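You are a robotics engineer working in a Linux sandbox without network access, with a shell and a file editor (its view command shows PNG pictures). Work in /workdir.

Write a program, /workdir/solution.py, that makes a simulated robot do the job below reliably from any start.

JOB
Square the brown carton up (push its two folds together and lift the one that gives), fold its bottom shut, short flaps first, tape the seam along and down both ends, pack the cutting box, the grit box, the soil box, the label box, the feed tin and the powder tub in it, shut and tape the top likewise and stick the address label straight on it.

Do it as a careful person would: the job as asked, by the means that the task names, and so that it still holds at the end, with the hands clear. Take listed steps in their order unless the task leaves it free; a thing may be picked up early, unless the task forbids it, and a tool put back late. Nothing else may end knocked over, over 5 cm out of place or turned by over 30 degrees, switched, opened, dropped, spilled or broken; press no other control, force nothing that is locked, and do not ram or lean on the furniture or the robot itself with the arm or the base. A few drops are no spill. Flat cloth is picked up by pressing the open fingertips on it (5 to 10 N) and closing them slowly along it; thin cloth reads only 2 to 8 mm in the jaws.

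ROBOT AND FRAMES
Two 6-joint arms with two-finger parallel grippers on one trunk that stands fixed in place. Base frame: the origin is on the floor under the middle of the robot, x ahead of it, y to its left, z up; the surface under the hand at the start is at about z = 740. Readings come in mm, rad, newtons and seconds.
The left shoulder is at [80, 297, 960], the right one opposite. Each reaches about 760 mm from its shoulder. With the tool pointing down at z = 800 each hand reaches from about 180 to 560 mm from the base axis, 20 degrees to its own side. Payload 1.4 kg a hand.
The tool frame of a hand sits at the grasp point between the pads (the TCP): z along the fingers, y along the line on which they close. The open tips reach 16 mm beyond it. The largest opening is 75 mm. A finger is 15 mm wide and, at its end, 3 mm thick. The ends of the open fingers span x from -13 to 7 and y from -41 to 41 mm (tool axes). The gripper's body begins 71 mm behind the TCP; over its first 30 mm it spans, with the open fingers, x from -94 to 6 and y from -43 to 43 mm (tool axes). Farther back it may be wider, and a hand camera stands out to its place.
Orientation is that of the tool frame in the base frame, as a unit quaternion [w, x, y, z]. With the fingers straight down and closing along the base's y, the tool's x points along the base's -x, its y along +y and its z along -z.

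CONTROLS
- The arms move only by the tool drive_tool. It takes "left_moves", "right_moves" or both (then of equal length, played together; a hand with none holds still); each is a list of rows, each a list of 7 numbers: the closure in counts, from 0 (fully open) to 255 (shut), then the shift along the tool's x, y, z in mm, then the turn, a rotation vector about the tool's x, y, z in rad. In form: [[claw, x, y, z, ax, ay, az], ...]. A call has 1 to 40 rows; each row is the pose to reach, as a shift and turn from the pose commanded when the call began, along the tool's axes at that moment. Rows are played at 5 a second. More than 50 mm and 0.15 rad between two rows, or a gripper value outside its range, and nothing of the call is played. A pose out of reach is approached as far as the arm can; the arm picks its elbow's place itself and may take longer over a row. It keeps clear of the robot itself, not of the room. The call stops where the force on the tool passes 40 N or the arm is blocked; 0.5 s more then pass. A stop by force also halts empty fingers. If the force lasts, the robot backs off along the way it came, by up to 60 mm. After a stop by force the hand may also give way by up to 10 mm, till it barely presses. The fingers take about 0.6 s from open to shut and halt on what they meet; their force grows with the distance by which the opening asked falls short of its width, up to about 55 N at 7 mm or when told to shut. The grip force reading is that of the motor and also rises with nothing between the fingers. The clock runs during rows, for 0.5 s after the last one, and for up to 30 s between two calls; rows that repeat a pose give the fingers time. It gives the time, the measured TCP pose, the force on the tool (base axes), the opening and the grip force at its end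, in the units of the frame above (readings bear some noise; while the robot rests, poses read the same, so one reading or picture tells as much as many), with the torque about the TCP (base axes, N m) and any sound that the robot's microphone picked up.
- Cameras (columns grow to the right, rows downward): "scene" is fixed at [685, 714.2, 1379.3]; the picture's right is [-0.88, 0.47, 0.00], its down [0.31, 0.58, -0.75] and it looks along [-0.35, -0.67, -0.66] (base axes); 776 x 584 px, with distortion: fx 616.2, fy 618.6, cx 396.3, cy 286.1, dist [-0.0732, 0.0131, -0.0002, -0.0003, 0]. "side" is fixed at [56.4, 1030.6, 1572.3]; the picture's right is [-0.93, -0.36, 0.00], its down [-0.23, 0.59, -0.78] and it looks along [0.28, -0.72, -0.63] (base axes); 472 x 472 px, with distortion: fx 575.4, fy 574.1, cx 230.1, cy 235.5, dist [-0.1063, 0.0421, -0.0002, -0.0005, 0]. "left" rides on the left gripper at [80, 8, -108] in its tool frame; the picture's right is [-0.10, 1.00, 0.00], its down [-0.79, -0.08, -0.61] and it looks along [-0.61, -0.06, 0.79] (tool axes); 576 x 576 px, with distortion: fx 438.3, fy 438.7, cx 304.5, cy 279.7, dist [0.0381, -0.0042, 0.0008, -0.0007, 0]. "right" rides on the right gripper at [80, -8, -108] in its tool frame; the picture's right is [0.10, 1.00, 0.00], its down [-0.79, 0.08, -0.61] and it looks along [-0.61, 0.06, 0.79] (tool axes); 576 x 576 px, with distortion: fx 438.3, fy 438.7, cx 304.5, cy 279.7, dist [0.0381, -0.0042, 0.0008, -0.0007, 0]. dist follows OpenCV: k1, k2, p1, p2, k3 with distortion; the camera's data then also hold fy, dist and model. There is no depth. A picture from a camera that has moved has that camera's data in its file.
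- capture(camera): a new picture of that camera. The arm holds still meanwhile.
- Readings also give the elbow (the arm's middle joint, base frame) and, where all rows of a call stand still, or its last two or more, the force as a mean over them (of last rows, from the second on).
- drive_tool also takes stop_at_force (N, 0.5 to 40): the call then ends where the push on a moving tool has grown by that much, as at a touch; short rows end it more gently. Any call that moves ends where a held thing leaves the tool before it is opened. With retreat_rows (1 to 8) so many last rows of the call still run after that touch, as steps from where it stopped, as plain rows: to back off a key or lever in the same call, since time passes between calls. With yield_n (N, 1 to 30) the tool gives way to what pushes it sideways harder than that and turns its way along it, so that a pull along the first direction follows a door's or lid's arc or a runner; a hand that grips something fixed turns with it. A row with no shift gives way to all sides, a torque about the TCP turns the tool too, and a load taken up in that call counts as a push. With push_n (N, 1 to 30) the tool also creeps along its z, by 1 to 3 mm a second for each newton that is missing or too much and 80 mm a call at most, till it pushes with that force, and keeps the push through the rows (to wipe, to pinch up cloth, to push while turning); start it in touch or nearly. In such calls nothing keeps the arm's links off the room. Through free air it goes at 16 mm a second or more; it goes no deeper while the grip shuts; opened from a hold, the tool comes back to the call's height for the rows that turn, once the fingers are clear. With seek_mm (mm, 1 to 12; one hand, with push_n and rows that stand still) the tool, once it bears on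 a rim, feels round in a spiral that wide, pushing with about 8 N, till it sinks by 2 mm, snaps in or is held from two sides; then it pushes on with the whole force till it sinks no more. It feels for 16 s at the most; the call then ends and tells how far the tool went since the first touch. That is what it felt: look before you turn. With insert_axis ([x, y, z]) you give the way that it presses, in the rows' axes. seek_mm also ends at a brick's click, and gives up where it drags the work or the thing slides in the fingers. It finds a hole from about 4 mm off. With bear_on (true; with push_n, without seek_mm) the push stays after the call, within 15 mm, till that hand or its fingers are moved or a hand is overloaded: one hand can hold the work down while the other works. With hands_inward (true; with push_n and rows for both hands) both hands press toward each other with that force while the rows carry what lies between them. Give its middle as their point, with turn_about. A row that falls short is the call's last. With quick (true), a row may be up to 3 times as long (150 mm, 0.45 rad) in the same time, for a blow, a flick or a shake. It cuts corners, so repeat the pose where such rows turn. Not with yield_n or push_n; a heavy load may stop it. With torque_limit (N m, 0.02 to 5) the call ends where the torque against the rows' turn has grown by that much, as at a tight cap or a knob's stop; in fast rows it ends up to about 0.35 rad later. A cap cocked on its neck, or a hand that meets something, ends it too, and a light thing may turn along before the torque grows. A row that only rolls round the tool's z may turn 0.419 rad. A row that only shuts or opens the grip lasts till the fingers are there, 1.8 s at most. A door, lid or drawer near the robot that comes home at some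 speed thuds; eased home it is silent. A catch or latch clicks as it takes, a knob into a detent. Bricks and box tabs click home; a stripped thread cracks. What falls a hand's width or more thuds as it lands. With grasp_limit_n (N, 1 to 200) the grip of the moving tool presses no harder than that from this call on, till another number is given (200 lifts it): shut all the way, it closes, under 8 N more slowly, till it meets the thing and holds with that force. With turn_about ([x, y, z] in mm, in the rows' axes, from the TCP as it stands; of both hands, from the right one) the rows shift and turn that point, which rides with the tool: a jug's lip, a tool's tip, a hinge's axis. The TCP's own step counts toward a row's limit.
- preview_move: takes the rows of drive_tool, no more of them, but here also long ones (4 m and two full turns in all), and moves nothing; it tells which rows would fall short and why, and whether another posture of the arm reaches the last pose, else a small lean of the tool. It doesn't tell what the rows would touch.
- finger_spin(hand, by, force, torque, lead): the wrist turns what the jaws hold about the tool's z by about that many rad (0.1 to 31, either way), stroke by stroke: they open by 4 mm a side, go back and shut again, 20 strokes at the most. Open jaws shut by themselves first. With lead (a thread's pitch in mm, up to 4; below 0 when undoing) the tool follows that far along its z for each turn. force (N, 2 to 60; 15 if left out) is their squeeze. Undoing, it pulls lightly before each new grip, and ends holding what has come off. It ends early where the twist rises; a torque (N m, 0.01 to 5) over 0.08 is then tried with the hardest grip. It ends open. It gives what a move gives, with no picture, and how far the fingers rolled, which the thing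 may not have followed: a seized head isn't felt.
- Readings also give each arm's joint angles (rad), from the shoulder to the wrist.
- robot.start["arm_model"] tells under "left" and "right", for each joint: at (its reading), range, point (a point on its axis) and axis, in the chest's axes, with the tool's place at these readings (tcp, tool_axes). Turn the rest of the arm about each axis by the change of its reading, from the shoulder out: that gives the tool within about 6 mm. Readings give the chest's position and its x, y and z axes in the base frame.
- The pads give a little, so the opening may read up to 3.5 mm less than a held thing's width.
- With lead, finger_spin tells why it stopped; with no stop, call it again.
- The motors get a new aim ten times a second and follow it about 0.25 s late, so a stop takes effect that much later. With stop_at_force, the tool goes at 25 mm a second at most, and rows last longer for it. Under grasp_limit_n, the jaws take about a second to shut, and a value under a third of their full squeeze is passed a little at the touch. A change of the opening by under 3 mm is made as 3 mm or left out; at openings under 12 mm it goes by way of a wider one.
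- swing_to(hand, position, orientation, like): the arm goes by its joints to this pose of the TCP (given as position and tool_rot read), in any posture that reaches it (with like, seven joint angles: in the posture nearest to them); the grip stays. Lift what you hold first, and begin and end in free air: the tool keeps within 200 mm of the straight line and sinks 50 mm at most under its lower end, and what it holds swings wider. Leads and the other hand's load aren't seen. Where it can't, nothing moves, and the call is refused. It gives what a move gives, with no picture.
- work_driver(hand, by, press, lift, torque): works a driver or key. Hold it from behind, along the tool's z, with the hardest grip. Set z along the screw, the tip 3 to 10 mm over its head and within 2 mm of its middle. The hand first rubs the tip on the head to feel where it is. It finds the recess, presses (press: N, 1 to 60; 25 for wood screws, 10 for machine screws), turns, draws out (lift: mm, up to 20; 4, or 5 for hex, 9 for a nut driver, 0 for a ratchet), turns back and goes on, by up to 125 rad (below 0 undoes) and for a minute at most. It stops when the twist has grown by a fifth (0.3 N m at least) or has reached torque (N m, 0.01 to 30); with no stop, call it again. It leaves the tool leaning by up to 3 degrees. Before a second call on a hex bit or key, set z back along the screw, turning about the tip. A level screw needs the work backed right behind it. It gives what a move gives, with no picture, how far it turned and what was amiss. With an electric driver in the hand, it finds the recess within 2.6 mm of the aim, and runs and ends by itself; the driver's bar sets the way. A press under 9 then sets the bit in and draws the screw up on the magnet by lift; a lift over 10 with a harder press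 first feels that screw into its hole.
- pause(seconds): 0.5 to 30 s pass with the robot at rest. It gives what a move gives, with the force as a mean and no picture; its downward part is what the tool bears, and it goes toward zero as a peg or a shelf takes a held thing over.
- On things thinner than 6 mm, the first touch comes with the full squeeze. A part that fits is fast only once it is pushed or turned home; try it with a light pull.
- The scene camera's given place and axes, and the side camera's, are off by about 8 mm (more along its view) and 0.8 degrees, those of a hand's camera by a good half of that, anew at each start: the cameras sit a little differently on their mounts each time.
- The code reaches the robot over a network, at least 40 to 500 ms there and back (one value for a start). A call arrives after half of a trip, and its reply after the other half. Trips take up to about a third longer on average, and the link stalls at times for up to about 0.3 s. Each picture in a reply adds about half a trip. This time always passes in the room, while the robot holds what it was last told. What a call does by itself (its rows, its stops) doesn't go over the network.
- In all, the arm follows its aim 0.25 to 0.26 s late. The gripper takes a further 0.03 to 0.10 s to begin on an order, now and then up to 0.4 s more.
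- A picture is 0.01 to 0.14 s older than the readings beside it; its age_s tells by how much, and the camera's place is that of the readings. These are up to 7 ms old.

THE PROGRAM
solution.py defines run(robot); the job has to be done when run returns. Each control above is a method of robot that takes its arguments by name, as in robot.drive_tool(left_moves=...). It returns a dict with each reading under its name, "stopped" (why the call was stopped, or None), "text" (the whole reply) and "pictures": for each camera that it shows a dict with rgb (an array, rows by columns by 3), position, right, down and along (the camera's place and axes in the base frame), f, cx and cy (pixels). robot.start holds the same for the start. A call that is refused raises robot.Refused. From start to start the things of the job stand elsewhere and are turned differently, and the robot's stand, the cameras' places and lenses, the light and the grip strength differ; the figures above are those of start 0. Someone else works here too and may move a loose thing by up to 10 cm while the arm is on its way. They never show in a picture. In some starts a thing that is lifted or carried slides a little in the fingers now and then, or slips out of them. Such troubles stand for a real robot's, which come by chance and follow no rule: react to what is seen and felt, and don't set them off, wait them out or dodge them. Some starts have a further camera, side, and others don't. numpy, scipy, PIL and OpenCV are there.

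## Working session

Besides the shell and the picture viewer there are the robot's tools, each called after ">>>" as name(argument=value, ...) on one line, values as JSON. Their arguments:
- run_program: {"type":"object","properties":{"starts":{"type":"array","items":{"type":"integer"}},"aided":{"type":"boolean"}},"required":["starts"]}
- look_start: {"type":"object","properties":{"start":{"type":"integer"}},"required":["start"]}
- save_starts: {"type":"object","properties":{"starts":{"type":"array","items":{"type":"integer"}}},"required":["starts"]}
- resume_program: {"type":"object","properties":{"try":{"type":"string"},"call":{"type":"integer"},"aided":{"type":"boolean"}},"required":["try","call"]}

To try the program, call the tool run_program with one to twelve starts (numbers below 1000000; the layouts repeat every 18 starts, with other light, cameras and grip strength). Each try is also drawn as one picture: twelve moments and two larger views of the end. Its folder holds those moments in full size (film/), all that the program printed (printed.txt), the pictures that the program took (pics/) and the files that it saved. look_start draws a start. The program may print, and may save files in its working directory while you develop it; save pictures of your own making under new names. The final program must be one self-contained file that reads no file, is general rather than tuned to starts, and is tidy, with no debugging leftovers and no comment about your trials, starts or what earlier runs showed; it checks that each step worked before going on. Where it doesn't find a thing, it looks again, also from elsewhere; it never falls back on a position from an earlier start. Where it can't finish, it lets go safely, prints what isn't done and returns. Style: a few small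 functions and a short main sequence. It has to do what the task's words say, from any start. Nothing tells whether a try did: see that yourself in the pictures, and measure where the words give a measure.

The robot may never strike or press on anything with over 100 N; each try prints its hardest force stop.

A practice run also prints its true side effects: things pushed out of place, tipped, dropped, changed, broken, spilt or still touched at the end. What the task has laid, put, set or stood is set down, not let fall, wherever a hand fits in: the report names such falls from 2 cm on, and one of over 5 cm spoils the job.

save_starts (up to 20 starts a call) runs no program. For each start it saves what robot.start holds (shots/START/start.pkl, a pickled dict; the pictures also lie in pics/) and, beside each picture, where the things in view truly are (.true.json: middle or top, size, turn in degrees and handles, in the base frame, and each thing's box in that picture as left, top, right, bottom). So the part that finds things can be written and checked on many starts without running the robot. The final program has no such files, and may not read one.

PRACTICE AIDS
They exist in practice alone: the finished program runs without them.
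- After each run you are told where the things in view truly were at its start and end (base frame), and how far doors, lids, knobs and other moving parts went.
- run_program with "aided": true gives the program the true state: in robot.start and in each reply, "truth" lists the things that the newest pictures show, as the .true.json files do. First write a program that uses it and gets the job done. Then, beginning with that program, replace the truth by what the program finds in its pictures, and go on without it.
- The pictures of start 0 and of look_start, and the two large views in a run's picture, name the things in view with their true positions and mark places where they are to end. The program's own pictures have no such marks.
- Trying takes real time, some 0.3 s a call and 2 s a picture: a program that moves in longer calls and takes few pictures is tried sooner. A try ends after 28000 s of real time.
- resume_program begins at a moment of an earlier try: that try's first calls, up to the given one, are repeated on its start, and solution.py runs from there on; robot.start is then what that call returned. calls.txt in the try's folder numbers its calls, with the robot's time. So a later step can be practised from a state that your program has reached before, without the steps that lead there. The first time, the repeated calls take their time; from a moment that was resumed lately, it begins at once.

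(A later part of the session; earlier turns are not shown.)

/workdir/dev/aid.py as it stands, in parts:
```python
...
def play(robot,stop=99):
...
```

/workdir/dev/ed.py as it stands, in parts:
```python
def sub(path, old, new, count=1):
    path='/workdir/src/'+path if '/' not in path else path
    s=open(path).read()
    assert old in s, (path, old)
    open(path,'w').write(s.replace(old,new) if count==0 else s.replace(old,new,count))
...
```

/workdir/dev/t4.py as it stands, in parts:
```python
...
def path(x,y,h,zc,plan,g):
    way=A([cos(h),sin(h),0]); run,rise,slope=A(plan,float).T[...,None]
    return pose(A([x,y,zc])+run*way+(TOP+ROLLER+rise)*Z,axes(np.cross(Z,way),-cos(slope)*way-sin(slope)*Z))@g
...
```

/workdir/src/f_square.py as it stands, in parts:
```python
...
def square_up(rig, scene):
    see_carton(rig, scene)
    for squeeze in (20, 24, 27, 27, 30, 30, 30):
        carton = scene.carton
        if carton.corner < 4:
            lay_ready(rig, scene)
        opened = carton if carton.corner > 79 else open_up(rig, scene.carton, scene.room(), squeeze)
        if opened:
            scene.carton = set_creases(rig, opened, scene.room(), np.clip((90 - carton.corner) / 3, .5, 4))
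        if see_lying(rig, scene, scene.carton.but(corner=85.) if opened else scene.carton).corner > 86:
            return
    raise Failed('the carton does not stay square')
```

```bash
cd /workdir; cat src/j_pack.py src/k_label.py
```

```text
# ---------------------------------------------------------------- packing

# The places in the carton: away from the robot, and along the seam.
GOODS = {'powder tub': (17, -93), 'label box': (-4, 26), 'feed tin': (54, -49),
         'soil box': (-52, -69), 'cutting box': (-57, 34), 'grit box': (53, 25)}


def spins(item):
    """The turns that leave an item as it is."""
    return pose(R=turn(Z, np.arange(0, 360, 20 if item.half[0] == item.half[1] else 180)))


def grips(item):
    """Hand poses in an item's frame, and how ill each suits."""
    length, width, height = item.half
    ways = A(list(itertools.product(np.r_[-56, -48, -42, -36, -30:31:10], np.unique(A([-1, -.5, 0, .5, 1]) * (length - 12) * (length > width)))))
    points = ways[:, 1:] * X + max(height - 12, 5) * Z
    return placed(points, turn(Y, ways[:, 0]) @ DOWN, (-1, 0, 7)), norm(ways / (50, 40)) ** 2


def reach_costs(rig, arm, poses, boxes, width):
    return rig.strain(arm, poses.reshape(-1, 4, 4), boxes, width=width, partner=False, point=BEYOND).reshape(poses.shape[:-2])


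def open_for(item):
    return min(75, 2 * item.half[1] + 30)


def table_holds(rig, arm, item, frames, room, rolls=(0,)):
    """For an item at each of the frames and each grip: the best hand pose and its cost."""
    rolls = np.repeat(rolls, len(spins(item)))
    stances = np.resize(spins(item), (len(rolls), 4, 4)) @ placed(5 * Z, turn(X, rolls), 5 * Z)
    poses = (frames[:, None] @ stances)[:, None] @ grips(item)[0][:, None]
    costs = np.maximum(*[reach_costs(rig, arm, moved(poses, lift * Z), room, open_for(item)) for lift in (0, 55)]) + (rolls / 8) ** 2
    return np.take_along_axis(poses, costs.argmin(2)[..., None, None, None], 2)[:, :, 0], costs.min(2)


def shaft(carton):
    """Thick walls round the inside of the open carton."""
    return [box(carton.wall(k) @ pose((15 - CARD / 2, 0, np.sign(carton.T[2, 2]) * FLAP / 2)), (30, (WIDTH, LENGTH)[k % 2], HEIGHT + FLAP))
            for k in range(4)]


def packing_paths(rig, arm, item, carton, boxes):
    """For each grip the best way down between the flaps to the item's place, and its cost."""
    (across, along), (_, width, height), frame = GOODS[item.name], item.half, level_frame(carton)
    side, rolls, (holds, dislike) = np.sign(across), A([0, 9, 18]), grips(item)
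    edge = (across - side * width, along, TABLE + 9)
    rests = frame @ placed(A(edge), turn(Y, -side * rolls), (-side * width, 0, -height)) @ pose(R=turn(Z, 90))
    finals = (rests[:, None] @ spins(item)).reshape(-1, 4, 4) @ holds[:, None]
    sides, ends = boxes + shaft(carton)[1::2], shaft(carton)[::2]
    costs = sum(reach_costs(rig, arm, finals, near, 2 * width + 8) for near in (sides, ends)) + np.repeat(rolls / 18, len(spins(item)))
    picks = np.argsort(costs, axis=1)[:, :2]
    finals, costs = np.take_along_axis(finals, picks[..., None, None], 1), np.take_along_axis(costs, picks, 1)
    lifts, shifts, leans = A([(220, 1, 1), (145, 1, .6), (85, 1, .2), (46, 0, 0), (0, 0, 0)]).T[..., None]
    outward = np.cross(unit(pos(frame) - (60, 300 * arm.side, 0)), Z)
    paths = A([pose(pos(finals)[:, :, None] + lifts * Z + shifts * times(ori(frame), (-.4 * across, shift, 0)),
                    rot(np.radians(lean * leans) * outward) @ ori(finals)[:, :, None]) for shift in (-20, 0, 20) for lean in (0, 25)])
    paths = np.moveaxis(paths, 0, 1).reshape(len(holds), -1, 5, 4, 4)
    costs = np.tile(costs, 6) + reach_costs(rig, arm, paths[:, :, :3], sides + ends, 2 * width + 8).max(2) + np.repeat([0, .3] * 3, 2)
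    return paths[np.arange(len(holds)), costs.argmin(1)], costs.min(1) + dislike


def spare_places(scene, item, keep_off, near, count):
    """Free places for an item on the table, those nearest to a point first, and how cramped they are."""
    spots = A(list(itertools.product(range(200, 681, 20), range(-100, 501, 20), (0,) if len(spins(item)) > 2 else (0, 45, 90, 135))), float)
    frames = flat_pose(spots, item.T[2, 3])
    points = apply(frames[:, None], rim(item.half))
    cramped = (np.maximum(0, 26 - clearance(points, scene.boxes(item.name), table=False).min(1)) / 8) ** 2
    cramped += (np.maximum(0, -clearance(points, keep_off, table=False).min(1)) / 4) ** 2 + (np.maximum(0, -scene.on_table(points).min(1)) / 4) ** 2
    cramped += norm(pos(frames) - near) / 200
    best = np.argsort(cramped)[:count // len(spins(item))]
    return frames[best], cramped[best]


def table_takes(rig, item, boxes):
    return {arm: table_holds(rig, arm, item, item.T[None], boxes, (0, -9, 9, -17, 17)) for arm in rig.arms}


def plan_shift(rig, scene, item, takes, keep_off, near, inward=None):
    """An arm, its grip and its path to a spare place, from where the item is easy to take again or to pack."""
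    frames, cramped = spare_places(scene, item, keep_off, near, 200)
    puts, options = {arm: table_holds(rig, arm, item, frames, scene.boxes(item.name)) for arm in rig.arms}, []
    onward = np.min([(puts[arm][1] + (inward[arm] if inward else grips(item)[1])).min(1) for arm in rig.arms], axis=0)
    for arm, (poses, costs) in takes.items():
        total = costs + puts[arm][1] + (onward + cramped)[:, None] + grips(item)[1]
        i, k = np.unravel_index(total.argmin(), total.shape)
        path = moved(puts[arm][0][i, k], A([[55], [1]]) * Z)
        options.append(Record(cost=total[i, k] + 4, arm=arm, grip=inv(item.T) @ poses[0, k], path=path, place=frames[i]))
    return min(options, key=lambda o: o.cost)


def plan_packing(rig, scene, item):
    """An arm, its grip and its path into the carton, or else to a place from where the item can be packed."""
    takes, options, inward = table_takes(rig, item, scene.boxes(item.name)), [], {}
    for arm, (poses, costs) in takes.items():
        paths, inward[arm] = packing_paths(rig, arm, item, scene.carton, scene.room(item.name) + scene.packed)
        k = (costs[0] + inward[arm]).argmin()
        options.append(Record(cost=costs[0, k] + inward[arm][k], arm=arm, grip=inv(item.T) @ poses[0, k], path=paths[k], place=None))
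    if min(o.cost for o in options) > 13:
        options.append(plan_shift(rig, scene, item, takes, [], pos(scene.carton.T), inward))
    return min(options, key=lambda o: o.cost)


def packed_box(item, carton):
    across, along = GOODS[item.name]
    return box(level_frame(carton) @ pose((across, along, TABLE + 8 + item.half[2]), turn(Z, 90)), 2 * item.half - 8)


def easiest(rig, scene, names):
    """The item that is easiest to take, with a liking for the order of the names."""
    def cost(item):
        return min((table_holds(rig, arm, item, item.T[None], scene.boxes(item.name), (0, -17, 17))[1][0] + grips(item)[1]).min()
                   for arm in rig.arms) + 2 * names.index(item.name)
    return min((scene.things[name] for name in names), key=cost)


def grasp(rig, scene, arm, name, grip, width, force):
    """Takes a thing with the hand at a pose in its frame, if it is still in its place; otherwise finds it anew."""
    item = scene.things[name]
    arm.width, arm.point = min(75, width + 30), np.zeros(3)
    rig.travel(arm, moved(item.T @ grip, 55 * Z), scene.boxes(), rest=1)
    seen = refit([rig.shoot(arm.hand)], item)
    if seen and norm(pos(seen.T) - pos(item.T)) < 12 and apart(ori(seen.T), ori(item.T)) < 10:
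        item.T = between(item.T, seen.T, .7)
        rig.move({arm: moved(item.T @ grip, 28 * Z)}, speed=80)
        rig.settle(arm, within=1.5, tries=2)
        rig.move({arm: item.T @ grip}, speed=50)
        rig.settle(arm, within=2, tries=1)
        rig.grip(arm, 0, grasp_limit_n=force)
        note('grip', name, arm.opening, width)  # DEV
        arm.least = width - 9
        if abs(arm.opening - width) < 7:
            return True
        rig.grip(arm, min(75, width + 30), grasp_limit_n=200)
        rig.move({arm: moved(arm.aim, 55 * Z)})
    see_thing(rig, scene, name)
    return False


def ease_down(rig, arm, goal):
    """Lowers what is held; if it lands on a neighbour, feels round for the gap."""
    rig.move({arm: moved(goal, 12 * Z)}, speed=40, rest=1)
    for bearing in range(0, 720, 80):
        height = arm.T[2, 3] - goal[2, 3]
        if height < 19:
            break
        note('feel', round(height))  # DEV
        rig.move({arm: moved(goal, (height - 12) * Z + times(turn(Z, bearing), (8 + bearing / 60) * X))}, speed=40, rest=1)
    rig.move({arm: moved(arm.aim, (max(goal[2, 3], arm.T[2, 3] - 19) - arm.aim[2, 3]) * Z)}, speed=40, rest=1)


def transfer(rig, scene, item, plan):
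    """Takes an item and sets it down at the end of the plan's path."""
    arm, (length, width, height) = plan.arm, item.half
    note('cost', item.name[:4] + arm.hand[0] + ('' if plan.place is None else '>'), plan.cost)  # DEV
    if not grasp(rig, scene, arm, item.name, plan.grip, 2 * width, 9):
        return
    arm.load = [(*apply(inv(plan.grip), x * (length - width) * X), np.hypot(width, height)) for x in (-1, 0, 1)]
    rig.move({arm: moved(arm.aim, 55 * Z)}, speed=100)
    rig.travel(arm, plan.path[0], scene.boxes(item.name), speed=170)
    if plan.place is None:
        rig.move({arm: plan.path[:-2]}, speed=90)
    rig.move({arm: plan.path[-2]}, speed=60)
    rig.settle(arm, within=2, tries=2)
    ease_down(rig, arm, plan.path[-1])
    arm.load = []
    rig.grip(arm, 2 * width + 8, grasp_limit_n=200)
    rig.move({arm: plan.path[-2::-1]}, speed=90)
    if plan.place is None:
        scene.packed.append(packed_box(scene.things.pop(item.name), scene.carton))
    else:
        item.T = plan.place


def pack(rig, scene):
    bring(rig, scene, scene.spot, 22)
    for _ in range(24):
        names = [name for name in GOODS if name in scene.things]
        if not names:
            return
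        item = easiest(rig, scene, names)
        plan = plan_packing(rig, scene, item)
        park(rig, rig.other(plan.arm), scene.boxes())
        transfer(rig, scene, item, plan)
        see_carton(rig, scene, shift=40, flaps=10)
    raise Failed('not all goods are packed')


def working_zone(scene, goal):
    """Boxes round where the carton and the hands will pass."""
    flat = [box(T, (450, 200, 300)) for T in between(scene.carton.T, goal.T, (.5, 1))] + [box(goal.T, (510, 200, 120))]
    return flat + [box(scene.spot @ pose((x, y, TABLE)), (across, along, 200)) for x, y, across, along in ((-35, 0, 330, 290), (0, -5, 94, 354))]


def make_room(rig, scene):
    """Lays the gun ready and moves goods out of the carton's way."""
    fixed = scene.room(GUN, *GOODS)
    scene.spot, scene.home = work_spot(scene, fixed), scene.things[GUN].T
    zone = working_zone(scene, elbow_room(scene, fixed))
    shift_gun(rig, scene, handy_place(rig, scene, zone))
    park(rig, rig.right, scene.boxes())
    for _ in range(8):
        names = [name for name, item in scene.things.items() if name in GOODS and clearance(apply(item.T, rim(item.half)), zone, False).min() < -10]
        if not names:
            return
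        item = easiest(rig, scene, names)
        plan = plan_shift(rig, scene, item, table_takes(rig, item, scene.boxes(item.name)), zone, pos(item.T))
        if norm(pos(plan.place) - pos(item.T)) < 15:
            return
        transfer(rig, scene, item, plan)


# ---------------------------------------------------------------- the address label
# Its frame lies in its middle: x from the end that juts out of the feeder along its length, z up.

BITE = (13 - LABEL[0] / 2) * X
PICKING = A([(-35, 0, 0), (0, 0, 0), (0, 0, 8), (-12, 0, 30), (-40, 0, 60), (-70, 0, 90)], float)
LAYING = A([(10, 60, 14), (9, 38, 14), (2, 22, 22), (-3, 14, 26)], float)       # run, rise and the hand's pitch


def label_grip(pitch, slant):
    """The hand's pose in the label's frame, with one finger over and one under its free end."""
    return placed(BITE, turn(Z, slant) @ turn(Y, pitch) @ axes(X, Y), TIP)


def picking_path(rig, scene):
    """The hand's poses that pinch the label and draw it off the feeder, and their slant to it."""
    ways = A(list(itertools.product(range(20, 41, 3), range(-24, 25, 6))), float)
    label = scene.things[FEEDER].T @ LABEL_AT
    paths, body = label @ pose(PICKING)[:, None] @ label_grip(*ways.T), box(label @ pose((30, 0, -40)), (110, 120, 75))
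    costs = reach_costs(rig, rig.right, paths, scene.room(FEEDER) + [body], 30).max(0) + norm((ways - (25, 0)) / (8, 10)) ** 2
    note('cost', 'pick', costs.min(), ways[costs.argmin()])  # DEV
    return paths[:, costs.argmin()], ways[costs.argmin(), 1]


def label_place(frame):
    """Where the label belongs on a carton that stands at a level frame: along the middle of the far long flap."""
    return frame @ pose((FLAP / 2, 0, TABLE + HEIGHT + CARD), turn(Z, 90.))


def laying_path(place, slant):
    """The hand's poses that let the label's drooping end touch first and then lower the rest."""
    return place[..., None, :, :] @ pose(LAYING[:, :1] * X + LAYING[:, 1:2] * Z) @ label_grip(LAYING[:, 2], slant)


def labelling_spot(rig, scene):
    """A place for the carton that is clear of the hand at the feeder and handy for laying the label."""
    path, slant = picking_path(rig, scene)
    spots = A(list(itertools.product(range(340, 461, 15), range(-30, 121, 15), range(92, 114, 7))), float)
    frames, balls = flat_pose(spots - (0, 0, 90), 0), rig.right.balls(30)
    hand = apply(inv(frames)[:, None, None], ball_centres('right', joints('right', path)[0], balls))
    free = (clearance(hand, [box(pose(TABLE * Z), (180, 250, 210))], table=False) - balls[:, 4]).min((1, 2))
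    cost = reach_costs(rig, rig.right, laying_path(label_place(frames), slant), scene.room(), 0).max(1) + (np.maximum(0, 25 - free) / 6) ** 2
    cost += crowding(frames, rim(A([90, 160])), scene.room(), 25) + (np.maximum(0, 95 - scene.on_table(pos(frames))) / 8) ** 2
    cost += norm((spots - (390, 20, 100)) / (50, 60, 15)) ** 2
    note('cost', 'lay', cost.min(), spots[cost.argmin()])  # DEV
    return frames[cost.argmin()]


def take_label(rig, scene):
    arm = rig.right
    see_thing(rig, scene, FEEDER)
    path, slant = picking_path(rig, scene)
    arm.width, arm.point = 30, TIP
    rig.travel(arm, path[0], scene.boxes())
    rig.settle(arm)
    rig.move({arm: path[1]}, speed=40)
    rig.settle(arm, tries=2)
    rig.move({arm: path[2]}, widths={arm: 0}, rest=4)
    rig.move({arm: path[3:]}, speed=50)
    arm.load, arm.least = [(0, 0, 60, 40), (0, 0, 95, 40)], -9
    return slant


def label_in_hand(rig, scene, slant):
    """How the label lies in the fingers, against how it should."""
    due = rig.right.T @ inv(label_grip(0., slant))

    def finder(shots):
        numbers, quality = fit(shots, lambda n: [outline('white', due @ placed(BITE, turn(Y, n[:, 3]), BITE) @ flat_pose(n, 0), LABEL, 5)],
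                               (0, 0, 0, 11), (12, 20, 14, 14), (1, 1, 1, 1), (7, 4, 2.5, 1.6), (6, 12, 8, 8))
        note('label', numbers, quality, shots)  # DEV
        return Record(T=flat_pose(numbers, 0)) if quality > .2 else None
    return seek(rig, scene, 'address label', pos(due), finder, arms=[rig.left], distance=330).T


def dab(rig, arm, R, points, stay=False):
    """Presses the fingertips on each of the points."""
    path = placed(np.repeat(points, 3, 0) + np.tile([8, 0, 8], len(points))[:, None] * Z, R, TIP)
    forces = np.tile([0, -7, 0], len(points))[:, None] * Z
    rig.move({arm: path[:len(path) - stay]}, {arm: forces[:len(path) - stay]}, speed=60)


def stick_label(rig, scene, slant):
    """Lays the label down; the left hand presses it on while the right lets go."""
    left, right = rig.arms
    place, boxes = label_place(level_frame(scene.carton)), scene.boxes()
    rig.travel(right, laying_path(place, slant)[0], boxes, speed=120)
    rig.settle(right)
    path = laying_path(place @ inv(label_in_hand(rig, scene, slant)), slant)
    right.load = []
    for T in path:
        rig.move({right: T}, speed=30)
        rig.settle(right, tries=2)
    spots = apply(place, np.linspace(47, -47, 7)[:, None] * X)
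    turns = level_jaws(place[:3, 1], np.arange(-40, 41, 10))
    left.width, left.point = 38, TIP
    costs = sum(rig.strain(left, placed(p, turns, TIP), boxes, -7 * Z) for p in spots[[0, 3]]) + (angle(turns[:, :, 2], -Z) / 20) ** 2
    R = turns[costs.argmin()]
    rig.travel(left, placed(spots[0] + 25 * Z, R, TIP), boxes)
    dab(rig, left, R, spots[:4], stay=True)
    rig.move({right: path[-1]}, widths={right: 8}, rest=3)
    rig.move({right: moved(path[-1], A([-25 * place[:3, 0], 35 * Z - 60 * place[:3, 0]]))}, speed=30)
    park(rig, right, boxes)
    dab(rig, left, R, spots[3:])
    rig.move({left: moved(left.aim, 50 * Z)})


def label_carton(rig, scene):
    bring(rig, scene, scene.spot, 15)
    stick_label(rig, scene, take_label(rig, scene))
    place = label_place(level_frame(see_carton(rig, scene, shift=40)))

    def finder(shots):
        numbers, quality = fit(shots, lambda n: [outline('white', place @ flat_pose(n, 0), LABEL, 5)], (0, 0, 0), (60, 60, 45), (1, 1, 1))
        note('label', numbers, quality, shots)  # DEV
        return Record(shift=norm(numbers[:2]), turn=abs(numbers[2])) if quality > .2 else None
    off = seek(rig, scene, 'label on the carton', pos(place), finder, arms=[rig.left], distance=330)
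    if off.shift > 20 or off.turn > 8:
        raise Failed(f'the label sits {off.shift:.0f} mm and {off.turn:.0f} degrees off')


def put_gun_back(rig, scene):
    """Moves the carton over to where it is to be labelled and the gun to its own place."""
    handy, scene.things[GUN].T = scene.things[GUN].T, scene.home
    scene.spot = labelling_spot(rig, scene)
    scene.things[GUN].T = handy
    bring(rig, scene, scene.spot, 15)
    shift_gun(rig, scene, scene.home)
```

```bash
cd /workdir; cat dev/lib.py dev/aid.py dev/ed.py dev/exp.py solution.py; nproc; free -m
```

```text
import glob,pickle,time,os
os.environ['OPENBLAS_NUM_THREADS']='1'
for f in sorted(glob.glob('/workdir/src/[a-y]_*.py')): exec(compile(open(f).read(),f,'exec'))
np.set_printoptions(precision=1,suppress=True,linewidth=170); cv2.setNumThreads(1)
exec(compile(open('/workdir/dev/aid.py').read(),'aid.py','exec'))
# practice helpers
import resource,copy
LOG=Record(rig=None,gauge=np.eye(4),line=[],keep=True,verbose=False)
def out(*a):
    flush(); print(*a)
def flush():
    if LOG.line: print('    '+' '.join(LOG.line)); LOG.line=[]
def ints(v): return ' '.join(f'{x:.0f}' for x in np.ravel(v)).replace('-0','0')
_call=Rig.call
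def call(s,name,**k):
    s.n=getattr(s,'n',0)+1; r=_call(s,name,**k); s.last=r; LOG.rig=s
    for t in r.get('truth',[]) if r.get('pictures') else []: s.__dict__.setdefault('truth',{})[t['name'].replace('brown carton ','')]=dict(t,n=s.n,clock=s.clock)
    if name=='drive_tool':
        extra=[l for l in r['text'].split('\n') if not l.startswith(('left_','right_','chest','clock','stops so far','left joints','right joints'))]
        for l in extra: LOG.line.append(f'<{s.n} '+(l.replace('heard: ','')[:26] if l.startswith('heard') else l[:110]+str([(a.felt.round().tolist(),ints(np.degrees(joints(a.hand,a.read)[0]))) for a in s.arms if a.hand+' hand' in l]))+'>')
    return r
Rig.call=call
TRUE={GUN:'green tape gun',FEEDER:'address label'}
def true_numbers(rig,name):
    t=rig.truth.get(TRUE.get(name,name))
    if not t: return None
    T=pose(t['centre'],turn(Z,float(t['yaw'])+90*(name==FEEDER)))
    if name==FEEDER: T=T@inv(LABEL_AT)
    return getattr(rig,'gauge',np.eye(4))@T
def truth_of(s):
    import json; t={}
    for f in glob.glob(f'/workdir/shots/{s}/pics/*.true.json'): t.update({x['name'].replace('brown carton ',''):x for x in json.load(open(f))['things']})
    return t
def truth_carton(t):
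    th=[v['now'] if k!='back wall' else 180-v['now'] for k,v in t.items() if k.endswith('wall')]
    c=Carton(pose(),np.mean(th) if th else 2); P=[];Q=[]
    for k,n in enumerate(('right','back','left','front')):
        key=n+' wall' if n!='front' else 'brown carton'
        if key in t: P.append(pos(c.wall(k))); Q.append(t[key]['centre'])
        for j,e in ((k,'bottom'),(k+4,'top')):
            if f'{n} {e} flap' in t:
                v=t[f'{n} {e} flap']; c.flaps[j]=v['now']; P+=[pos(c.flap(j)),apply(c.flap(j),43*Z)]; Q+=[v['pivot'],v['centre']]
    P,Q=A(P),A(Q); R=Rotation.align_vectors(Q-Q.mean(0),P-P.mean(0))[0].as_matrix(); c.T=pose(Q.mean(0)-R@P.mean(0),R); return c
def true_carton(rig,shoot=False):
    if shoot: [rig.shoot(c) for c in rig.fixed]
    last=max(v.get('clock',0) for v in rig.truth.values()); t={k:v for k,v in rig.truth.items() if v.get('clock',0)>last-(.1 if shoot else 9)}; c=truth_carton(t)
    for j in range(8):
        k=('right','back','left','front')[j%4]+(' bottom flap',' top flap')[j//4]
        if k not in t and k in rig.truth: c.flaps[j]=rig.truth[k]['now']
    c.T=getattr(rig,'gauge',np.eye(4))@c.T; return c
def slim(shots):
    o=[]
    for s in shots:
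        c=copy.copy(s); c.__dict__={k:v for k,v in vars(s).items() if k not in('spots','looks')}; c.rgb=cv2.imencode('.png',s.rgb)[1]; o.append(c)
    return o
def fat(shots):
    for s in shots: s.rgb=cv2.imdecode(s.rgb,1)
    return shots
def keep(kind,shots,**d):
    rig=LOG.rig
    if LOG.keep and len(shots)<20: pickle.dump(Record(shots=slim(shots),**d),open(f'/workdir/dev/looks/{rig.tag}_{rig.n:04}_{kind}.pkl','wb'))
def note(kind,*a):
    rig=LOG.rig
    if rig is None: return
    has=bool(getattr(rig,'truth',None)) and hasattr(rig,'gauge')
    try:
        if kind=='cost':
            if a[1]>4 or LOG.verbose or len(a)>2 or a[0][-1]=='>': LOG.line.append(f'{a[0]}:{a[1]:.0f}'+(f'({ints(a[2])})' if len(a)>2 else ''))
        elif kind=='thing':
            name,n,q,shots=a; T=true_numbers(rig,name) if has else None
            e=[0,0,0] if T is None else [*(n[:2]-pos(T)[:2]),0 if SIZES[name][0]==SIZES[name][1] else (n[2]-heading(T[:3,0])+90)%180-90]
            if len(shots)<20 and (np.abs(e).max()>2.5 or q<.22 or LOG.verbose): LOG.line.append(f'[{name[:7]} {rig.n} e{ints(e)} q{100*q:.0f}/{len(shots)}]')
            keep('thing',shots,name=name,found=n,quality=q,true=T)
        elif kind=='carton':
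            c,guess,q,shots=a; t=true_carton(rig) if has else c; up=slice(0,4) if c.T[2,2]>0 else slice(4,8); lyingc=abs(c.T[2,2])<.5
            out(f'  c{rig.n} at {ints(pos(t.T)[:2])} h{heading(t.T[:3,0])%180:.0f} k{t.corner:.0f}'+(f' f[{ints(t.flaps)}]' if t.corner>20 else '')+f' | guess {ints((pos(guess.T)-pos(t.T)))} r{apart(ori(guess.T),ori(t.T)):.0f} | seen {ints(pos(c.T)-pos(t.T))} r{apart(ori(c.T),ori(t.T)):.0f} k{c.corner-t.corner:.0f}'+('' if lyingc else f' f[{ints((c.flaps-t.flaps)[up])}]')+f' q{100*q:.0f}/{len(shots)}')
            keep('carton',shots,found=c,guess=guess,quality=q,true=t)
        elif kind=='label':
            LOG.line.append(f'[label {ints(a[0])} q{100*a[1]:.0f}]'); keep('label',a[2],found=a[0],quality=a[1])
        elif kind=='grip':
            if abs(a[1]-a[2])>3.5: LOG.line.append(f'[grip {a[0]} {a[1]:.0f}/{a[2]:.0f}]')
        else: LOG.line.append(f'[{kind} '+' '.join(ints(x) if not isinstance(x,str) else x for x in a)+']')
    except Exception as e: out('note failed',kind,repr(e))
def stamp(r): return f"{r.get('clock',0):.2f}_{r['left_position'][0]:.1f}_{r['right_position'][0]:.1f}"
def save(rig,scene,i,**more):
    if 'left_position' not in rig.last or 'clock' not in rig.last: rig.wait(.5)
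    d={k:v for k,v in vars(rig).items() if k not in('robot','last','shots')}; pickle.dump((d,scene,i,more),open(f'/workdir/dev/states/{rig.tag}_{i}_{rig.n}_{stamp(rig.last)}.pkl','wb'))
def load(robot,pat=None):
    fs=sorted(glob.glob(f'/workdir/dev/states/{pat or "*"}.pkl'),key=os.path.getmtime)[::-1]; num=lambda s:A(s.split('_')[-3:],float)
    f=fs[0] if pat else min(fs,key=lambda f:norm(num(f[:-4])-num(stamp(robot.start))))
    if not pat: print('=== load',os.path.basename(f),stamp(robot.start))
    d,scene,i,more=pickle.load(open(f,'rb')); rig=Rig.__new__(Rig); rig.__dict__.update(d); rig.robot=robot; rig.errors={n:rig.error[k] for n,k in SLOTS.items()}; [setattr(a,'error',rig.errors[a.hand]) for a in rig.arms]
    if robot: rig.take(robot.start); rig.last=robot.start
    LOG.rig=rig; return rig,scene,i
def begin(robot):
    if robot.start.get('clock',0)>0: return load(robot)
    rig=Rig(robot); rig.truth={t['name'].replace('brown carton ',''):dict(t,n=0) for t in robot.start.get('truth',[])}
    cam=robot.start['pictures']['scene']['position']; rig.tag=f'{int(round(cam[0]*10))}'
    scene=find_things(rig); c=pos(scene.carton.T)
    lay=int(np.argmin([norm(A(truth_of(i).get('brown carton',{'centre':[0]*3})['centre'])[:2]+[0,-85]-c[:2])+sum(norm(A(truth_of(i)[n]['centre'])-pos(scene.things[n].T)) if n in truth_of(i) else 15 for n in GOODS) for i in range(18)]))
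    rig.tag=f'{lay:02}-{rig.tag}'
    if rig.truth:
        names=[n for n in SIZES if true_numbers(rig,n) is not None and n!=FEEDER]; f=A([pos(scene.things[n].T) for n in names]+[c]); t=A([pos(true_numbers(rig,n)) for n in names]+[pos(true_carton(rig).T)]); f[:,2]=t[:,2]=0
        R=Rotation.align_vectors(f-f.mean(0),t-t.mean(0))[0].as_matrix(); rig.gauge=pose(f.mean(0)-R@t.mean(0),R); worst=norm(apply(rig.gauge,t)-f).max()
    else: worst=0
    out(f'=== {rig.tag} cams {rig.fixed} y{cam[1]:.0f} worst {worst:.0f} near {scene.near:.0f}'); return rig,scene,0
def play(robot,stop=99):
    t0=time.time(); rig,scene,first=begin(robot)
    try:
        for i,step in list(enumerate(STEPS))[first:stop]:
            save(rig,scene,i); out(f'{i} {step.__name__} @{rig.n}'); step(rig,scene)
        save(rig,scene,min(stop,len(STEPS)))
        if stop>=len(STEPS): clear_hands(rig,scene)
        out('DONE',end:='')
    except Failed as e: out('FAILED',rig.n,repr(e))
    finally: out(f'  end @{rig.n} sim {rig.clock:.0f} real {time.time()-t0:.0f} cpu {time.process_time():.0f} mem {resource.getrusage(0).ru_maxrss//1024}')
    return rig,scene
def snap(rig,c):
    p=rig.shoot(c); rig.__dict__.setdefault('shots',[]).append(p); return p
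def sheet(ps,cols=4,h=400,name='a'):
    ims=[np.ascontiguousarray((p.rgb if hasattr(p,'rgb') else p)[...,::-1]) for p in ps]; ims=[cv2.resize(i,(i.shape[1]*h//i.shape[0],h),interpolation=cv2.INTER_AREA) for i in ims]
    rows=[np.hstack(ims[i:i+cols]) for i in range(0,len(ims),cols)]; w=max(r.shape[1] for r in rows)
    cv2.imwrite(f'/workdir/pics/{name}.png',np.vstack([np.pad(r,((0,0),(0,w-r.shape[1]),(0,0))) for r in rows]))
def drawn(shot,*sets):
    im=shot.rgb.copy()
    for bs,col in sets:
        for b in bs:
            P=shot.project(apply(b.T,A(list(itertools.product((-1,1),repeat=3)))*b.half)); cv2.polylines(im,[cv2.convexHull(np.int32(P.clip(-3000,3000)))],True,col)
    return im
def looks(pat):
    for f in sorted(glob.glob(f'/workdir/dev/looks/{pat}.pkl')):
        d=pickle.load(open(f,'rb')); fat(d.shots); d.file=os.path.basename(f)[:-4]; yield d
def brief(rig,tag='',*arms):
    out(f'{tag} [{rig.n}]',' | '.join(f"{a.hand[0]} {ints(apply(a.T,a.point))} e{ints(apply(a.T,a.point)-apply(a.aim,a.point))} r{apart(ori(a.T),ori(a.aim)):.0f} F{ints(a.felt)} w{a.opening:.0f}" for a in arms or rig.arms))
def dirs(p): return [(int(heading(T[:3,2])),int(angle(T[:3,2],-Z)),int(heading(T[:3,0]))) for T in p]
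def dataset(pat="*",k=0,n=1):
    for f in sorted(glob.glob(f"/workdir/dev/set/{pat}.pkl"))[k::n]: yield pickle.load(open(f,'rb'))
def trace(cams=(),split=True,when=lambda rig:True):
    """prints the state after every stage of every move"""
    _move=Rig.move
    def move(s,paths,forces=None,widths=None,**k):
        n=max(len(np.reshape(p,(-1,4,4))) for p in paths.values())
        if not when(s) or (n>9 and not forces): return _move(s,paths,forces,widths=widths,**k)
        for i in range(n) if split else [None]:
            pick=lambda d,sh:d and {a:(v if i is None else np.broadcast_to(v,(n,)+sh)[i]) for a,v in d.items()}
            r=_move(s,pick(paths,(4,4)),pick(forces,(3,)),widths=pick(widths,()),**k)
            t=true_carton(s,True); [snap(s,c) for c in cams]
            brief(s,f'{ints(pos(t.T))} h{heading(t.T[:3,0])%180:.0f} k{t.corner:.0f}'+(f' f[{ints(t.flaps[:4] if t.T[2,2]>0 else t.flaps[4:])}]' if abs(t.T[2,2])>.5 else ''),*paths)
            if r: return r
    Rig.move=move
def sub(path, old, new, count=1):
    path='/workdir/src/'+path if '/' not in path else path
    s=open(path).read()
    assert old in s, (path, old)
    open(path,'w').write(s.replace(old,new) if count==0 else s.replace(old,new,count))
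def swap(path, first, nxt, new):
    path='/workdir/src/'+path if '/' not in path else path
    s=open(path).read(); a=s.index(first); b=s.index(nxt,a+1) if nxt else len(s)
    open(path,'w').write(s[:a]+new+s[b:])
from lib import *
def run(robot):
    rig,scene,i=load(robot)
    trace([],when=lambda r:norm(r.left.force)>3 or norm(r.right.force)>4)
    for sq in (19,23,27):
        out('squeeze',sq)
        o=open_up(rig,scene.carton,scene.room(),sq)
        if o: break
        see_lying(rig,scene,scene.carton)
    scene.carton=set_creases(rig,o,scene.room(),4); see_lying(rig,scene,scene.carton)
    flush()
import sys; sys.path.insert(0,'/workdir/dev')
def run(robot):
    import contextlib, traceback, os
    with open(f'/workdir/dev/log_{os.getpid()}.txt','a',buffering=1) as f, contextlib.redirect_stdout(f):
        try:
            import exp
            exp.run(robot)
        except Exception: traceback.print_exc(file=f)
2
               total        used        free      shared  buff/cache   available
Mem:            3984         351        3549          13         307        3632
Swap:              0           0           0
```

```bash
cd /workdir; python3 - <<'E'
import sys; sys.path.insert(0,'dev')
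from ed import *
sub('f_square.py','for squeeze in (20, 24, 27, 27, 30, 30, 30):','for squeeze in (26, 28, 30, 30, 30, 30, 30):')
E
cat > dev/exp.py <<'E'
from lib import *
def run(robot): play(robot)
E
rm -f dev/log* pics/a.png; du -sh dev/looks dev/states; df -h /workdir | tail -1
```

```text
40M	dev/looks
88K	dev/states
/dev/vda        252G  3.8G   78G   5% /
```

>>> run_program(starts=[2,3,4,5], aided=true)

```text
start 2: the program ran to its end; ended at 454 s after 223 calls; force stops 0; side effects: none; picture: runs/094_start2/film.png
truly, at the start (base frame, mm): brown carton middle [325.0, -85.0, 742.0], turned -90.0 degrees; cutting box middle [264.0, 311.0, 760.0], turned -105.0 degrees; brown carton inside top [280.0, -85.0, 828.0], turned -90.0 degrees; grit box middle [262.0, 190.0, 759.0], turned -96.0 degrees; soil box middle [526.0, 287.0, 760.0], turned 19.0 degrees; label box middle [384.0, 205.0, 752.0], turned 173.0 degrees; feed tin middle [393.0, 319.0, 759.0], turned 40.0 degrees; powder tub middle [513.0, 77.0, 760.0], turned 65.0 degrees; address label middle [550.0, -310.0, 815.0], turned -90.0 degrees; brown carton left bottom flap middle [235.0, -50.0, 749.0], turned to 0.0 degrees (shut 90.0, open 0.0); brown carton left wall middle [325.0, -50.0, 749.0], turned to 2.0 degrees (shut 90.0, open 0.0); brown carton front bottom flap middle [231.0, -85.0, 742.0], turned to 0.0 degrees (shut 90.0, open 0.0); brown carton left top flap middle [415.0, -50.0, 749.0], turned to 0.0 degrees (shut 90.0, open 0.0); brown carton front top flap middle [419.0, -85.0, 742.0], turned to 0.0 degrees (shut 90.0, open 0.0); brown carton back bottom flap middle [231.0, -255.0, 752.0], turned to 0.0 degrees (shut 90.0, open 0.0); brown carton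 back wall middle [325.0, -255.0, 752.0], turned to 178.0 degrees (shut 90.0, open 0.0)
truly, at the end (base frame, mm): brown carton middle [243.0, -65.0, 876.0], turned -49.0 degrees; cutting box middle [264.0, 311.0, 760.0], turned -105.0 degrees; brown carton inside top [308.0, -8.0, 921.0], turned -49.0 degrees; grit box middle [262.0, 190.0, 759.0], turned -96.0 degrees; soil box middle [526.0, 287.0, 760.0], turned 19.0 degrees; label box middle [384.0, 205.0, 752.0], turned 173.0 degrees; feed tin middle [393.0, 319.0, 759.0], turned 40.0 degrees; powder tub middle [513.0, 77.0, 760.0], turned 65.0 degrees; address label middle [550.0, -310.0, 815.0], turned -90.0 degrees; brown carton back bottom flap middle [345.0, 16.0, 927.0], turned to 90.3 degrees (shut 90.0, open 0.0); brown carton left bottom flap middle [257.0, 48.0, 923.0], turned to 90.3 degrees (shut 90.0, open 0.0); brown carton back wall middle [377.0, 45.0, 876.0], turned to 92.3 degrees (shut 90.0, open 0.0); brown carton front bottom flap middle [275.0, -36.0, 927.0], turned to 90.3 degrees (shut 90.0, open 0.0); brown carton left wall middle [230.0, 81.0, 876.0], turned to 87.7 degrees (shut 90.0, open 0.0); brown carton right bottom flap middle [363.0, -68.0, 920.0], turned to 94.7 degrees (shut 90.0, open 0.0); brown carton right wall middle [391.0, -102.0, 876.0], turned to 87.7 degrees (shut 90.0, open 0.0)
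truly, parts that move: brown carton left bottom flap turns from 90 (shut) to 0 (open) degrees: 0 at the start, 0 to 149.8 on the way, 90.3 at the end; brown carton left wall turns from 90 (shut) to 0 (open) degrees: 2 at the start, 2 to 99.9 on the way, 87.7 at the end; brown carton front bottom flap turns from 90 (shut) to 0 (open) degrees: 0 at the start, -3.5 to 90.4 on the way, 90.3 at the end; brown carton left top flap turns from 90 (shut) to 0 (open) degrees: 0 at the start, 0 to 0 on the way, -0 at the end; brown carton front top flap turns from 90 (shut) to 0 (open) degrees: 0 at the start, 0 to 0.8 on the way, 0.8 at the end; brown carton back bottom flap turns from 90 (shut) to 0 (open) degrees: 0 at the start, -1.5 to 90.4 on the way, 90.3 at the end; brown carton back wall turns from 90 (shut) to 0 (open) degrees: 178 at the start, 45 to 178 on the way, 92.3 at the end; brown carton back top flap turns from 90 (shut) to 0 (open) degrees: 0 at the start, 0 to 0.7 on the way, 0.7 at the end

start 3: the program ran to its end; ended at 480 s after 233 calls; force stops 0; side effects: none; picture: runs/094_start3/film.png
truly, at the start (base frame, mm): brown carton middle [363.0, -22.0, 742.0], turned -83.0 degrees; cutting box middle [454.0, 362.0, 760.0], turned -60.0 degrees; brown carton inside top [318.0, -27.0, 828.0], turned -83.0 degrees; grit box middle [364.0, 221.0, 759.0], turned 94.0 degrees; soil box middle [307.0, 348.0, 760.0], turned -125.0 degrees; label box middle [504.0, 251.0, 752.0], turned -174.0 degrees; feed tin middle [550.0, 342.0, 759.0], turned 15.0 degrees; powder tub middle [555.0, 182.0, 760.0], turned -164.0 degrees; address label middle [650.0, -217.0, 815.0], turned -112.0 degrees; brown carton left bottom flap middle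 [269.0, 2.0, 749.0], turned to 0.0 degrees (shut 90.0, open 0.0); brown carton front bottom flap middle [269.0, -33.0, 742.0], turned to 0.0 degrees (shut 90.0, open 0.0); brown carton left wall middle [358.0, 13.0, 749.0], turned to 2.0 degrees (shut 90.0, open 0.0); brown carton back bottom flap middle [290.0, -202.0, 752.0], turned to 0.0 degrees (shut 90.0, open 0.0); brown carton left top flap middle [448.0, 24.0, 749.0], turned to 0.0 degrees (shut 90.0, open 0.0); brown carton front top flap middle [456.0, -11.0, 742.0], turned to 0.0 degrees (shut 90.0, open 0.0); brown carton back wall middle [383.0, -191.0, 752.0], turned to 178.0 degrees (shut 90.0, open 0.0)
truly, at the end (base frame, mm): brown carton middle [251.0, -52.0, 876.0], turned -51.0 degrees; cutting box middle [454.0, 362.0, 760.0], turned -60.0 degrees; brown carton inside top [318.0, 3.0, 921.0], turned -51.0 degrees; grit box middle [364.0, 221.0, 759.0], turned 94.0 degrees; soil box middle [307.0, 348.0, 760.0], turned -125.0 degrees; label box middle [504.0, 251.0, 752.0], turned -174.0 degrees; feed tin middle [550.0, 342.0, 759.0], turned 15.0 degrees; powder tub middle [555.0, 182.0, 760.0], turned -164.0 degrees; address label middle [650.0, -217.0, 815.0], turned -112.0 degrees; brown carton back bottom flap middle [356.0, 25.0, 927.0], turned to 90.3 degrees (shut 90.0, open 0.0); brown carton left bottom flap middle [269.0, 60.0, 923.0], turned to 90.0 degrees (shut 90.0, open 0.0); brown carton front bottom flap middle [284.0, -25.0, 927.0], turned to 90.3 degrees (shut 90.0, open 0.0); brown carton right bottom flap middle [371.0, -60.0, 920.0], turned to 94.2 degrees (shut 90.0, open 0.0); brown carton back wall middle [389.0, 53.0, 876.0], turned to 92.3 degrees (shut 90.0, open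 0.0); brown carton left wall middle [243.0, 95.0, 876.0], turned to 87.7 degrees (shut 90.0, open 0.0); brown carton right wall middle [397.0, -94.0, 876.0], turned to 87.7 degrees (shut 90.0, open 0.0)
truly, parts that move: brown carton left bottom flap turns from 90 (shut) to 0 (open) degrees: 0 at the start, 0 to 148.2 on the way, 90 at the end; brown carton front bottom flap turns from 90 (shut) to 0 (open) degrees: 0 at the start, -2.3 to 90.4 on the way, 90.3 at the end; brown carton left wall turns from 90 (shut) to 0 (open) degrees: 2 at the start, 2 to 100.5 on the way, 87.7 at the end; brown carton back bottom flap turns from 90 (shut) to 0 (open) degrees: 0 at the start, -1.5 to 90.4 on the way, 90.3 at the end; brown carton left top flap turns from 90 (shut) to 0 (open) degrees: 0 at the start, 0 to 0 on the way, 0 at the end; brown carton front top flap turns from 90 (shut) to 0 (open) degrees: 0 at the start, 0 to 0.4 on the way, 0.4 at the end; brown carton back wall turns from 90 (shut) to 0 (open) degrees: 178 at the start, 45 to 178 on the way, 92.3 at the end; brown carton back top flap turns from 90 (shut) to 0 (open) degrees: 0 at the start, 0 to 1.1 on the way, 0.2 at the end

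start 4: the program ran to its end; ended at 529 s after 281 calls; force stops 0; side effects: none; picture: runs/094_start4/film.png
truly, at the start (base frame, mm): brown carton middle [427.0, -56.0, 742.0], turned -83.0 degrees; cutting box middle [509.0, 241.0, 760.0], turned 22.0 degrees; brown carton inside top [383.0, -62.0, 828.0], turned -83.0 degrees; grit box middle [430.0, 145.0, 759.0], turned 157.0 degrees; soil box middle [635.0, 305.0, 760.0], turned -121.0 degrees; label box middle [516.0, 332.0, 752.0], turned -4.0 degrees; feed tin middle [683.0, 80.0, 759.0], turned 33.0 degrees; powder tub middle [594.0, 162.0, 760.0], turned 90.0 degrees; address label middle [814.0, -263.0, 815.0], turned -83.0 degrees; brown carton left bottom flap middle [333.0, -33.0, 749.0], turned to 0.0 degrees (shut 90.0, open 0.0); brown carton front bottom flap middle [334.0, -68.0, 742.0], turned to 0.0 degrees (shut 90.0, open 0.0); brown carton left wall middle [422.0, -21.0, 749.0], turned to 2.0 degrees (shut 90.0, open 0.0); brown carton back bottom flap middle [356.0, -237.0, 752.0], turned to 0.0 degrees (shut 90.0, open 0.0); brown carton right bottom flap middle [364.0, -271.0, 745.0], turned to -0.0 degrees (shut 90.0, open 0.0); brown carton back wall middle [449.0, -225.0, 752.0], turned to 178.0 degrees (shut 90.0, open 0.0); brown carton left top flap middle [512.0, -10.0, 749.0], turned to 0.0 degrees (shut 90.0, open 0.0)
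truly, at the end (base frame, mm): brown carton middle [463.0, -29.0, 915.0], turned -46.0 degrees; cutting box middle [509.0, 241.0, 760.0], turned 22.0 degrees; brown carton inside top [496.0, 1.0, 829.0], turned -46.0 degrees; grit box middle [402.0, 160.0, 759.0], turned -180.0 degrees; soil box middle [635.0, 305.0, 760.0], turned -121.0 degrees; label box middle [516.0, 332.0, 752.0], turned -4.0 degrees; feed tin middle [683.0, 80.0, 759.0], turned 33.0 degrees; powder tub middle [594.0, 162.0, 760.0], turned 90.0 degrees; address label middle [814.0, -263.0, 815.0], turned -83.0 degrees; brown carton front top flap middle [395.0, -94.0, 914.0], turned to 1.5 degrees (shut 90.0, open 0.0); brown carton left wall middle [377.0, 61.0, 829.0], turned to 92.1 degrees (shut 90.0, open 0.0); brown carton left bottom flap middle [441.0, 62.0, 827.0], turned to 90.1 degrees (shut 90.0, open 0.0); brown carton left top flap middle [313.0, -1.0, 828.0], turned to 1.5 degrees (shut 90.0, open 0.0); brown carton front bottom flap middle [500.0, 5.0, 872.0], turned to 90.3 degrees (shut 90.0, open 0.0); brown carton right top flap middle [479.0, -177.0, 829.0], turned to 1.5 degrees (shut 90.0, open 0.0); brown carton right wall middle [545.0, -115.0, 828.0], turned to 92.1 degrees (shut 90.0, open 0.0)
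truly, parts that move: brown carton left bottom flap turns from 90 (shut) to 0 (open) degrees: 0 at the start, 0 to 150.9 on the way, 90.1 at the end; brown carton front bottom flap turns from 90 (shut) to 0 (open) degrees: 0 at the start, -4 to 90.4 on the way, 90.3 at the end; brown carton left wall turns from 90 (shut) to 0 (open) degrees: 2 at the start, 2 to 99.2 on the way, 92.1 at the end; brown carton back bottom flap turns from 90 (shut) to 0 (open) degrees: 0 at the start, -1.6 to 90.4 on the way, 90.1 at the end; brown carton right bottom flap turns from 90 (shut) to 0 (open) degrees: -0 at the start, -0 to 159.7 on the way, 93.2 at the end; brown carton back wall turns from 90 (shut) to 0 (open) degrees: 178 at the start, 45 to 178 on the way, 87.9 at the end; brown carton left top flap turns from 90 (shut) to 0 (open) degrees: 0 at the start, 0 to 6.7 on the way, 1.5 at the end; brown carton right wall turns from 90 (shut) to 0 (open) degrees: 2 at the start, 2 to 135 on the way, 92.1 at the end

start 5: the program ran to its end; ended at 795 s after 411 calls; force stops 0; side effects: none; picture: runs/094_start5/film.png
truly, at the start (base frame, mm): brown carton middle [450.0, -51.0, 742.0], turned -115.0 degrees; cutting box middle [375.0, 316.0, 760.0], turned -102.0 degrees; brown carton inside top [410.0, -32.0, 828.0], turned -115.0 degrees; grit box middle [418.0, 154.0, 759.0], turned 144.0 degrees; soil box middle [567.0, 254.0, 760.0], turned 174.0 degrees; label box middle [483.0, 375.0, 752.0], turned -17.0 degrees; feed tin middle [619.0, 29.0, 759.0], turned 3.0 degrees; powder tub middle [556.0, 147.0, 760.0], turned 39.0 degrees; address label middle [745.0, -257.0, 815.0], turned -80.0 degrees; brown carton back bottom flap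 middle [293.0, -165.0, 752.0], turned to 0.0 degrees (shut 90.0, open 0.0); brown carton front bottom flap middle [365.0, -11.0, 742.0], turned to 0.0 degrees (shut 90.0, open 0.0); brown carton right bottom flap middle [282.0, -198.0, 745.0], turned to -0.0 degrees (shut 90.0, open 0.0); brown carton left bottom flap middle [384.0, 19.0, 749.0], turned to 0.0 degrees (shut 90.0, open 0.0); brown carton back wall middle [378.0, -205.0, 752.0], turned to 178.0 degrees (shut 90.0, open 0.0); brown carton right wall middle [363.0, -237.0, 745.0], turned to 2.0 degrees (shut 90.0, open 0.0); brown carton left wall middle [465.0, -19.0, 749.0], turned to 2.0 degrees (shut 90.0, open 0.0)
truly, at the end (base frame, mm): brown carton middle [471.0, -1.0, 792.0], turned -43.0 degrees; cutting box middle [343.0, -81.0, 767.0], turned 140.0 degrees; brown carton inside top [412.0, -64.0, 748.0], turned -43.0 degrees; grit box middle [418.0, 154.0, 759.0], turned 144.0 degrees; soil box middle [424.0, -146.0, 767.0], turned 132.0 degrees; label box middle [387.0, -51.0, 758.0], turned -48.0 degrees; feed tin middle [471.0, -64.0, 766.0], turned 17.0 degrees; powder tub middle [480.0, -123.0, 767.0], turned 33.0 degrees; address label middle [745.0, -257.0, 815.0], turned -80.0 degrees; brown carton left top flap middle [320.0, 22.0, 882.0], turned to -1.5 degrees (shut 90.0, open 0.0); brown carton back top flap middle [348.0, -123.0, 886.0], turned to -0.9 degrees (shut 90.0, open 0.0); brown carton front top flap middle [471.0, -1.0, 886.0], turned to 0.6 degrees (shut 90.0, open 0.0); brown carton right top flap middle [499.0, -145.0, 882.0], turned to -0.0 degrees (shut 90.0, open 0.0); brown carton left wall middle [321.0, 22.0, 792.0], turned to 92.1 degrees (shut 90.0,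 open 0.0); brown carton back wall middle [348.0, -123.0, 792.0], turned to 87.9 degrees (shut 90.0, open 0.0); brown carton right wall middle [498.0, -145.0, 792.0], turned to 92.1 degrees (shut 90.0, open 0.0)
truly, parts that move: brown carton back bottom flap turns from 90 (shut) to 0 (open) degrees: 0 at the start, -3.9 to 90.4 on the way, 90.1 at the end; brown carton front bottom flap turns from 90 (shut) to 0 (open) degrees: 0 at the start, -4.6 to 90.4 on the way, 90.2 at the end; brown carton right bottom flap turns from 90 (shut) to 0 (open) degrees: -0 at the start, -0 to 154.9 on the way, 89.9 at the end; brown carton left bottom flap turns from 90 (shut) to 0 (open) degrees: 0 at the start, 0 to 155.3 on the way, 89.9 at the end; brown carton back wall turns from 90 (shut) to 0 (open) degrees: 178 at the start, 45 to 178 on the way, 87.9 at the end; brown carton right wall turns from 90 (shut) to 0 (open) degrees: 2 at the start, 2 to 135 on the way, 92.1 at the end; brown carton left wall turns from 90 (shut) to 0 (open) degrees: 2 at the start, 2 to 100.9 on the way, 92.1 at the end; brown carton back top flap turns from 90 (shut) to 0 (open) degrees: 0 at the start, -0.9 to 1 on the way, -0.9 at the end
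```

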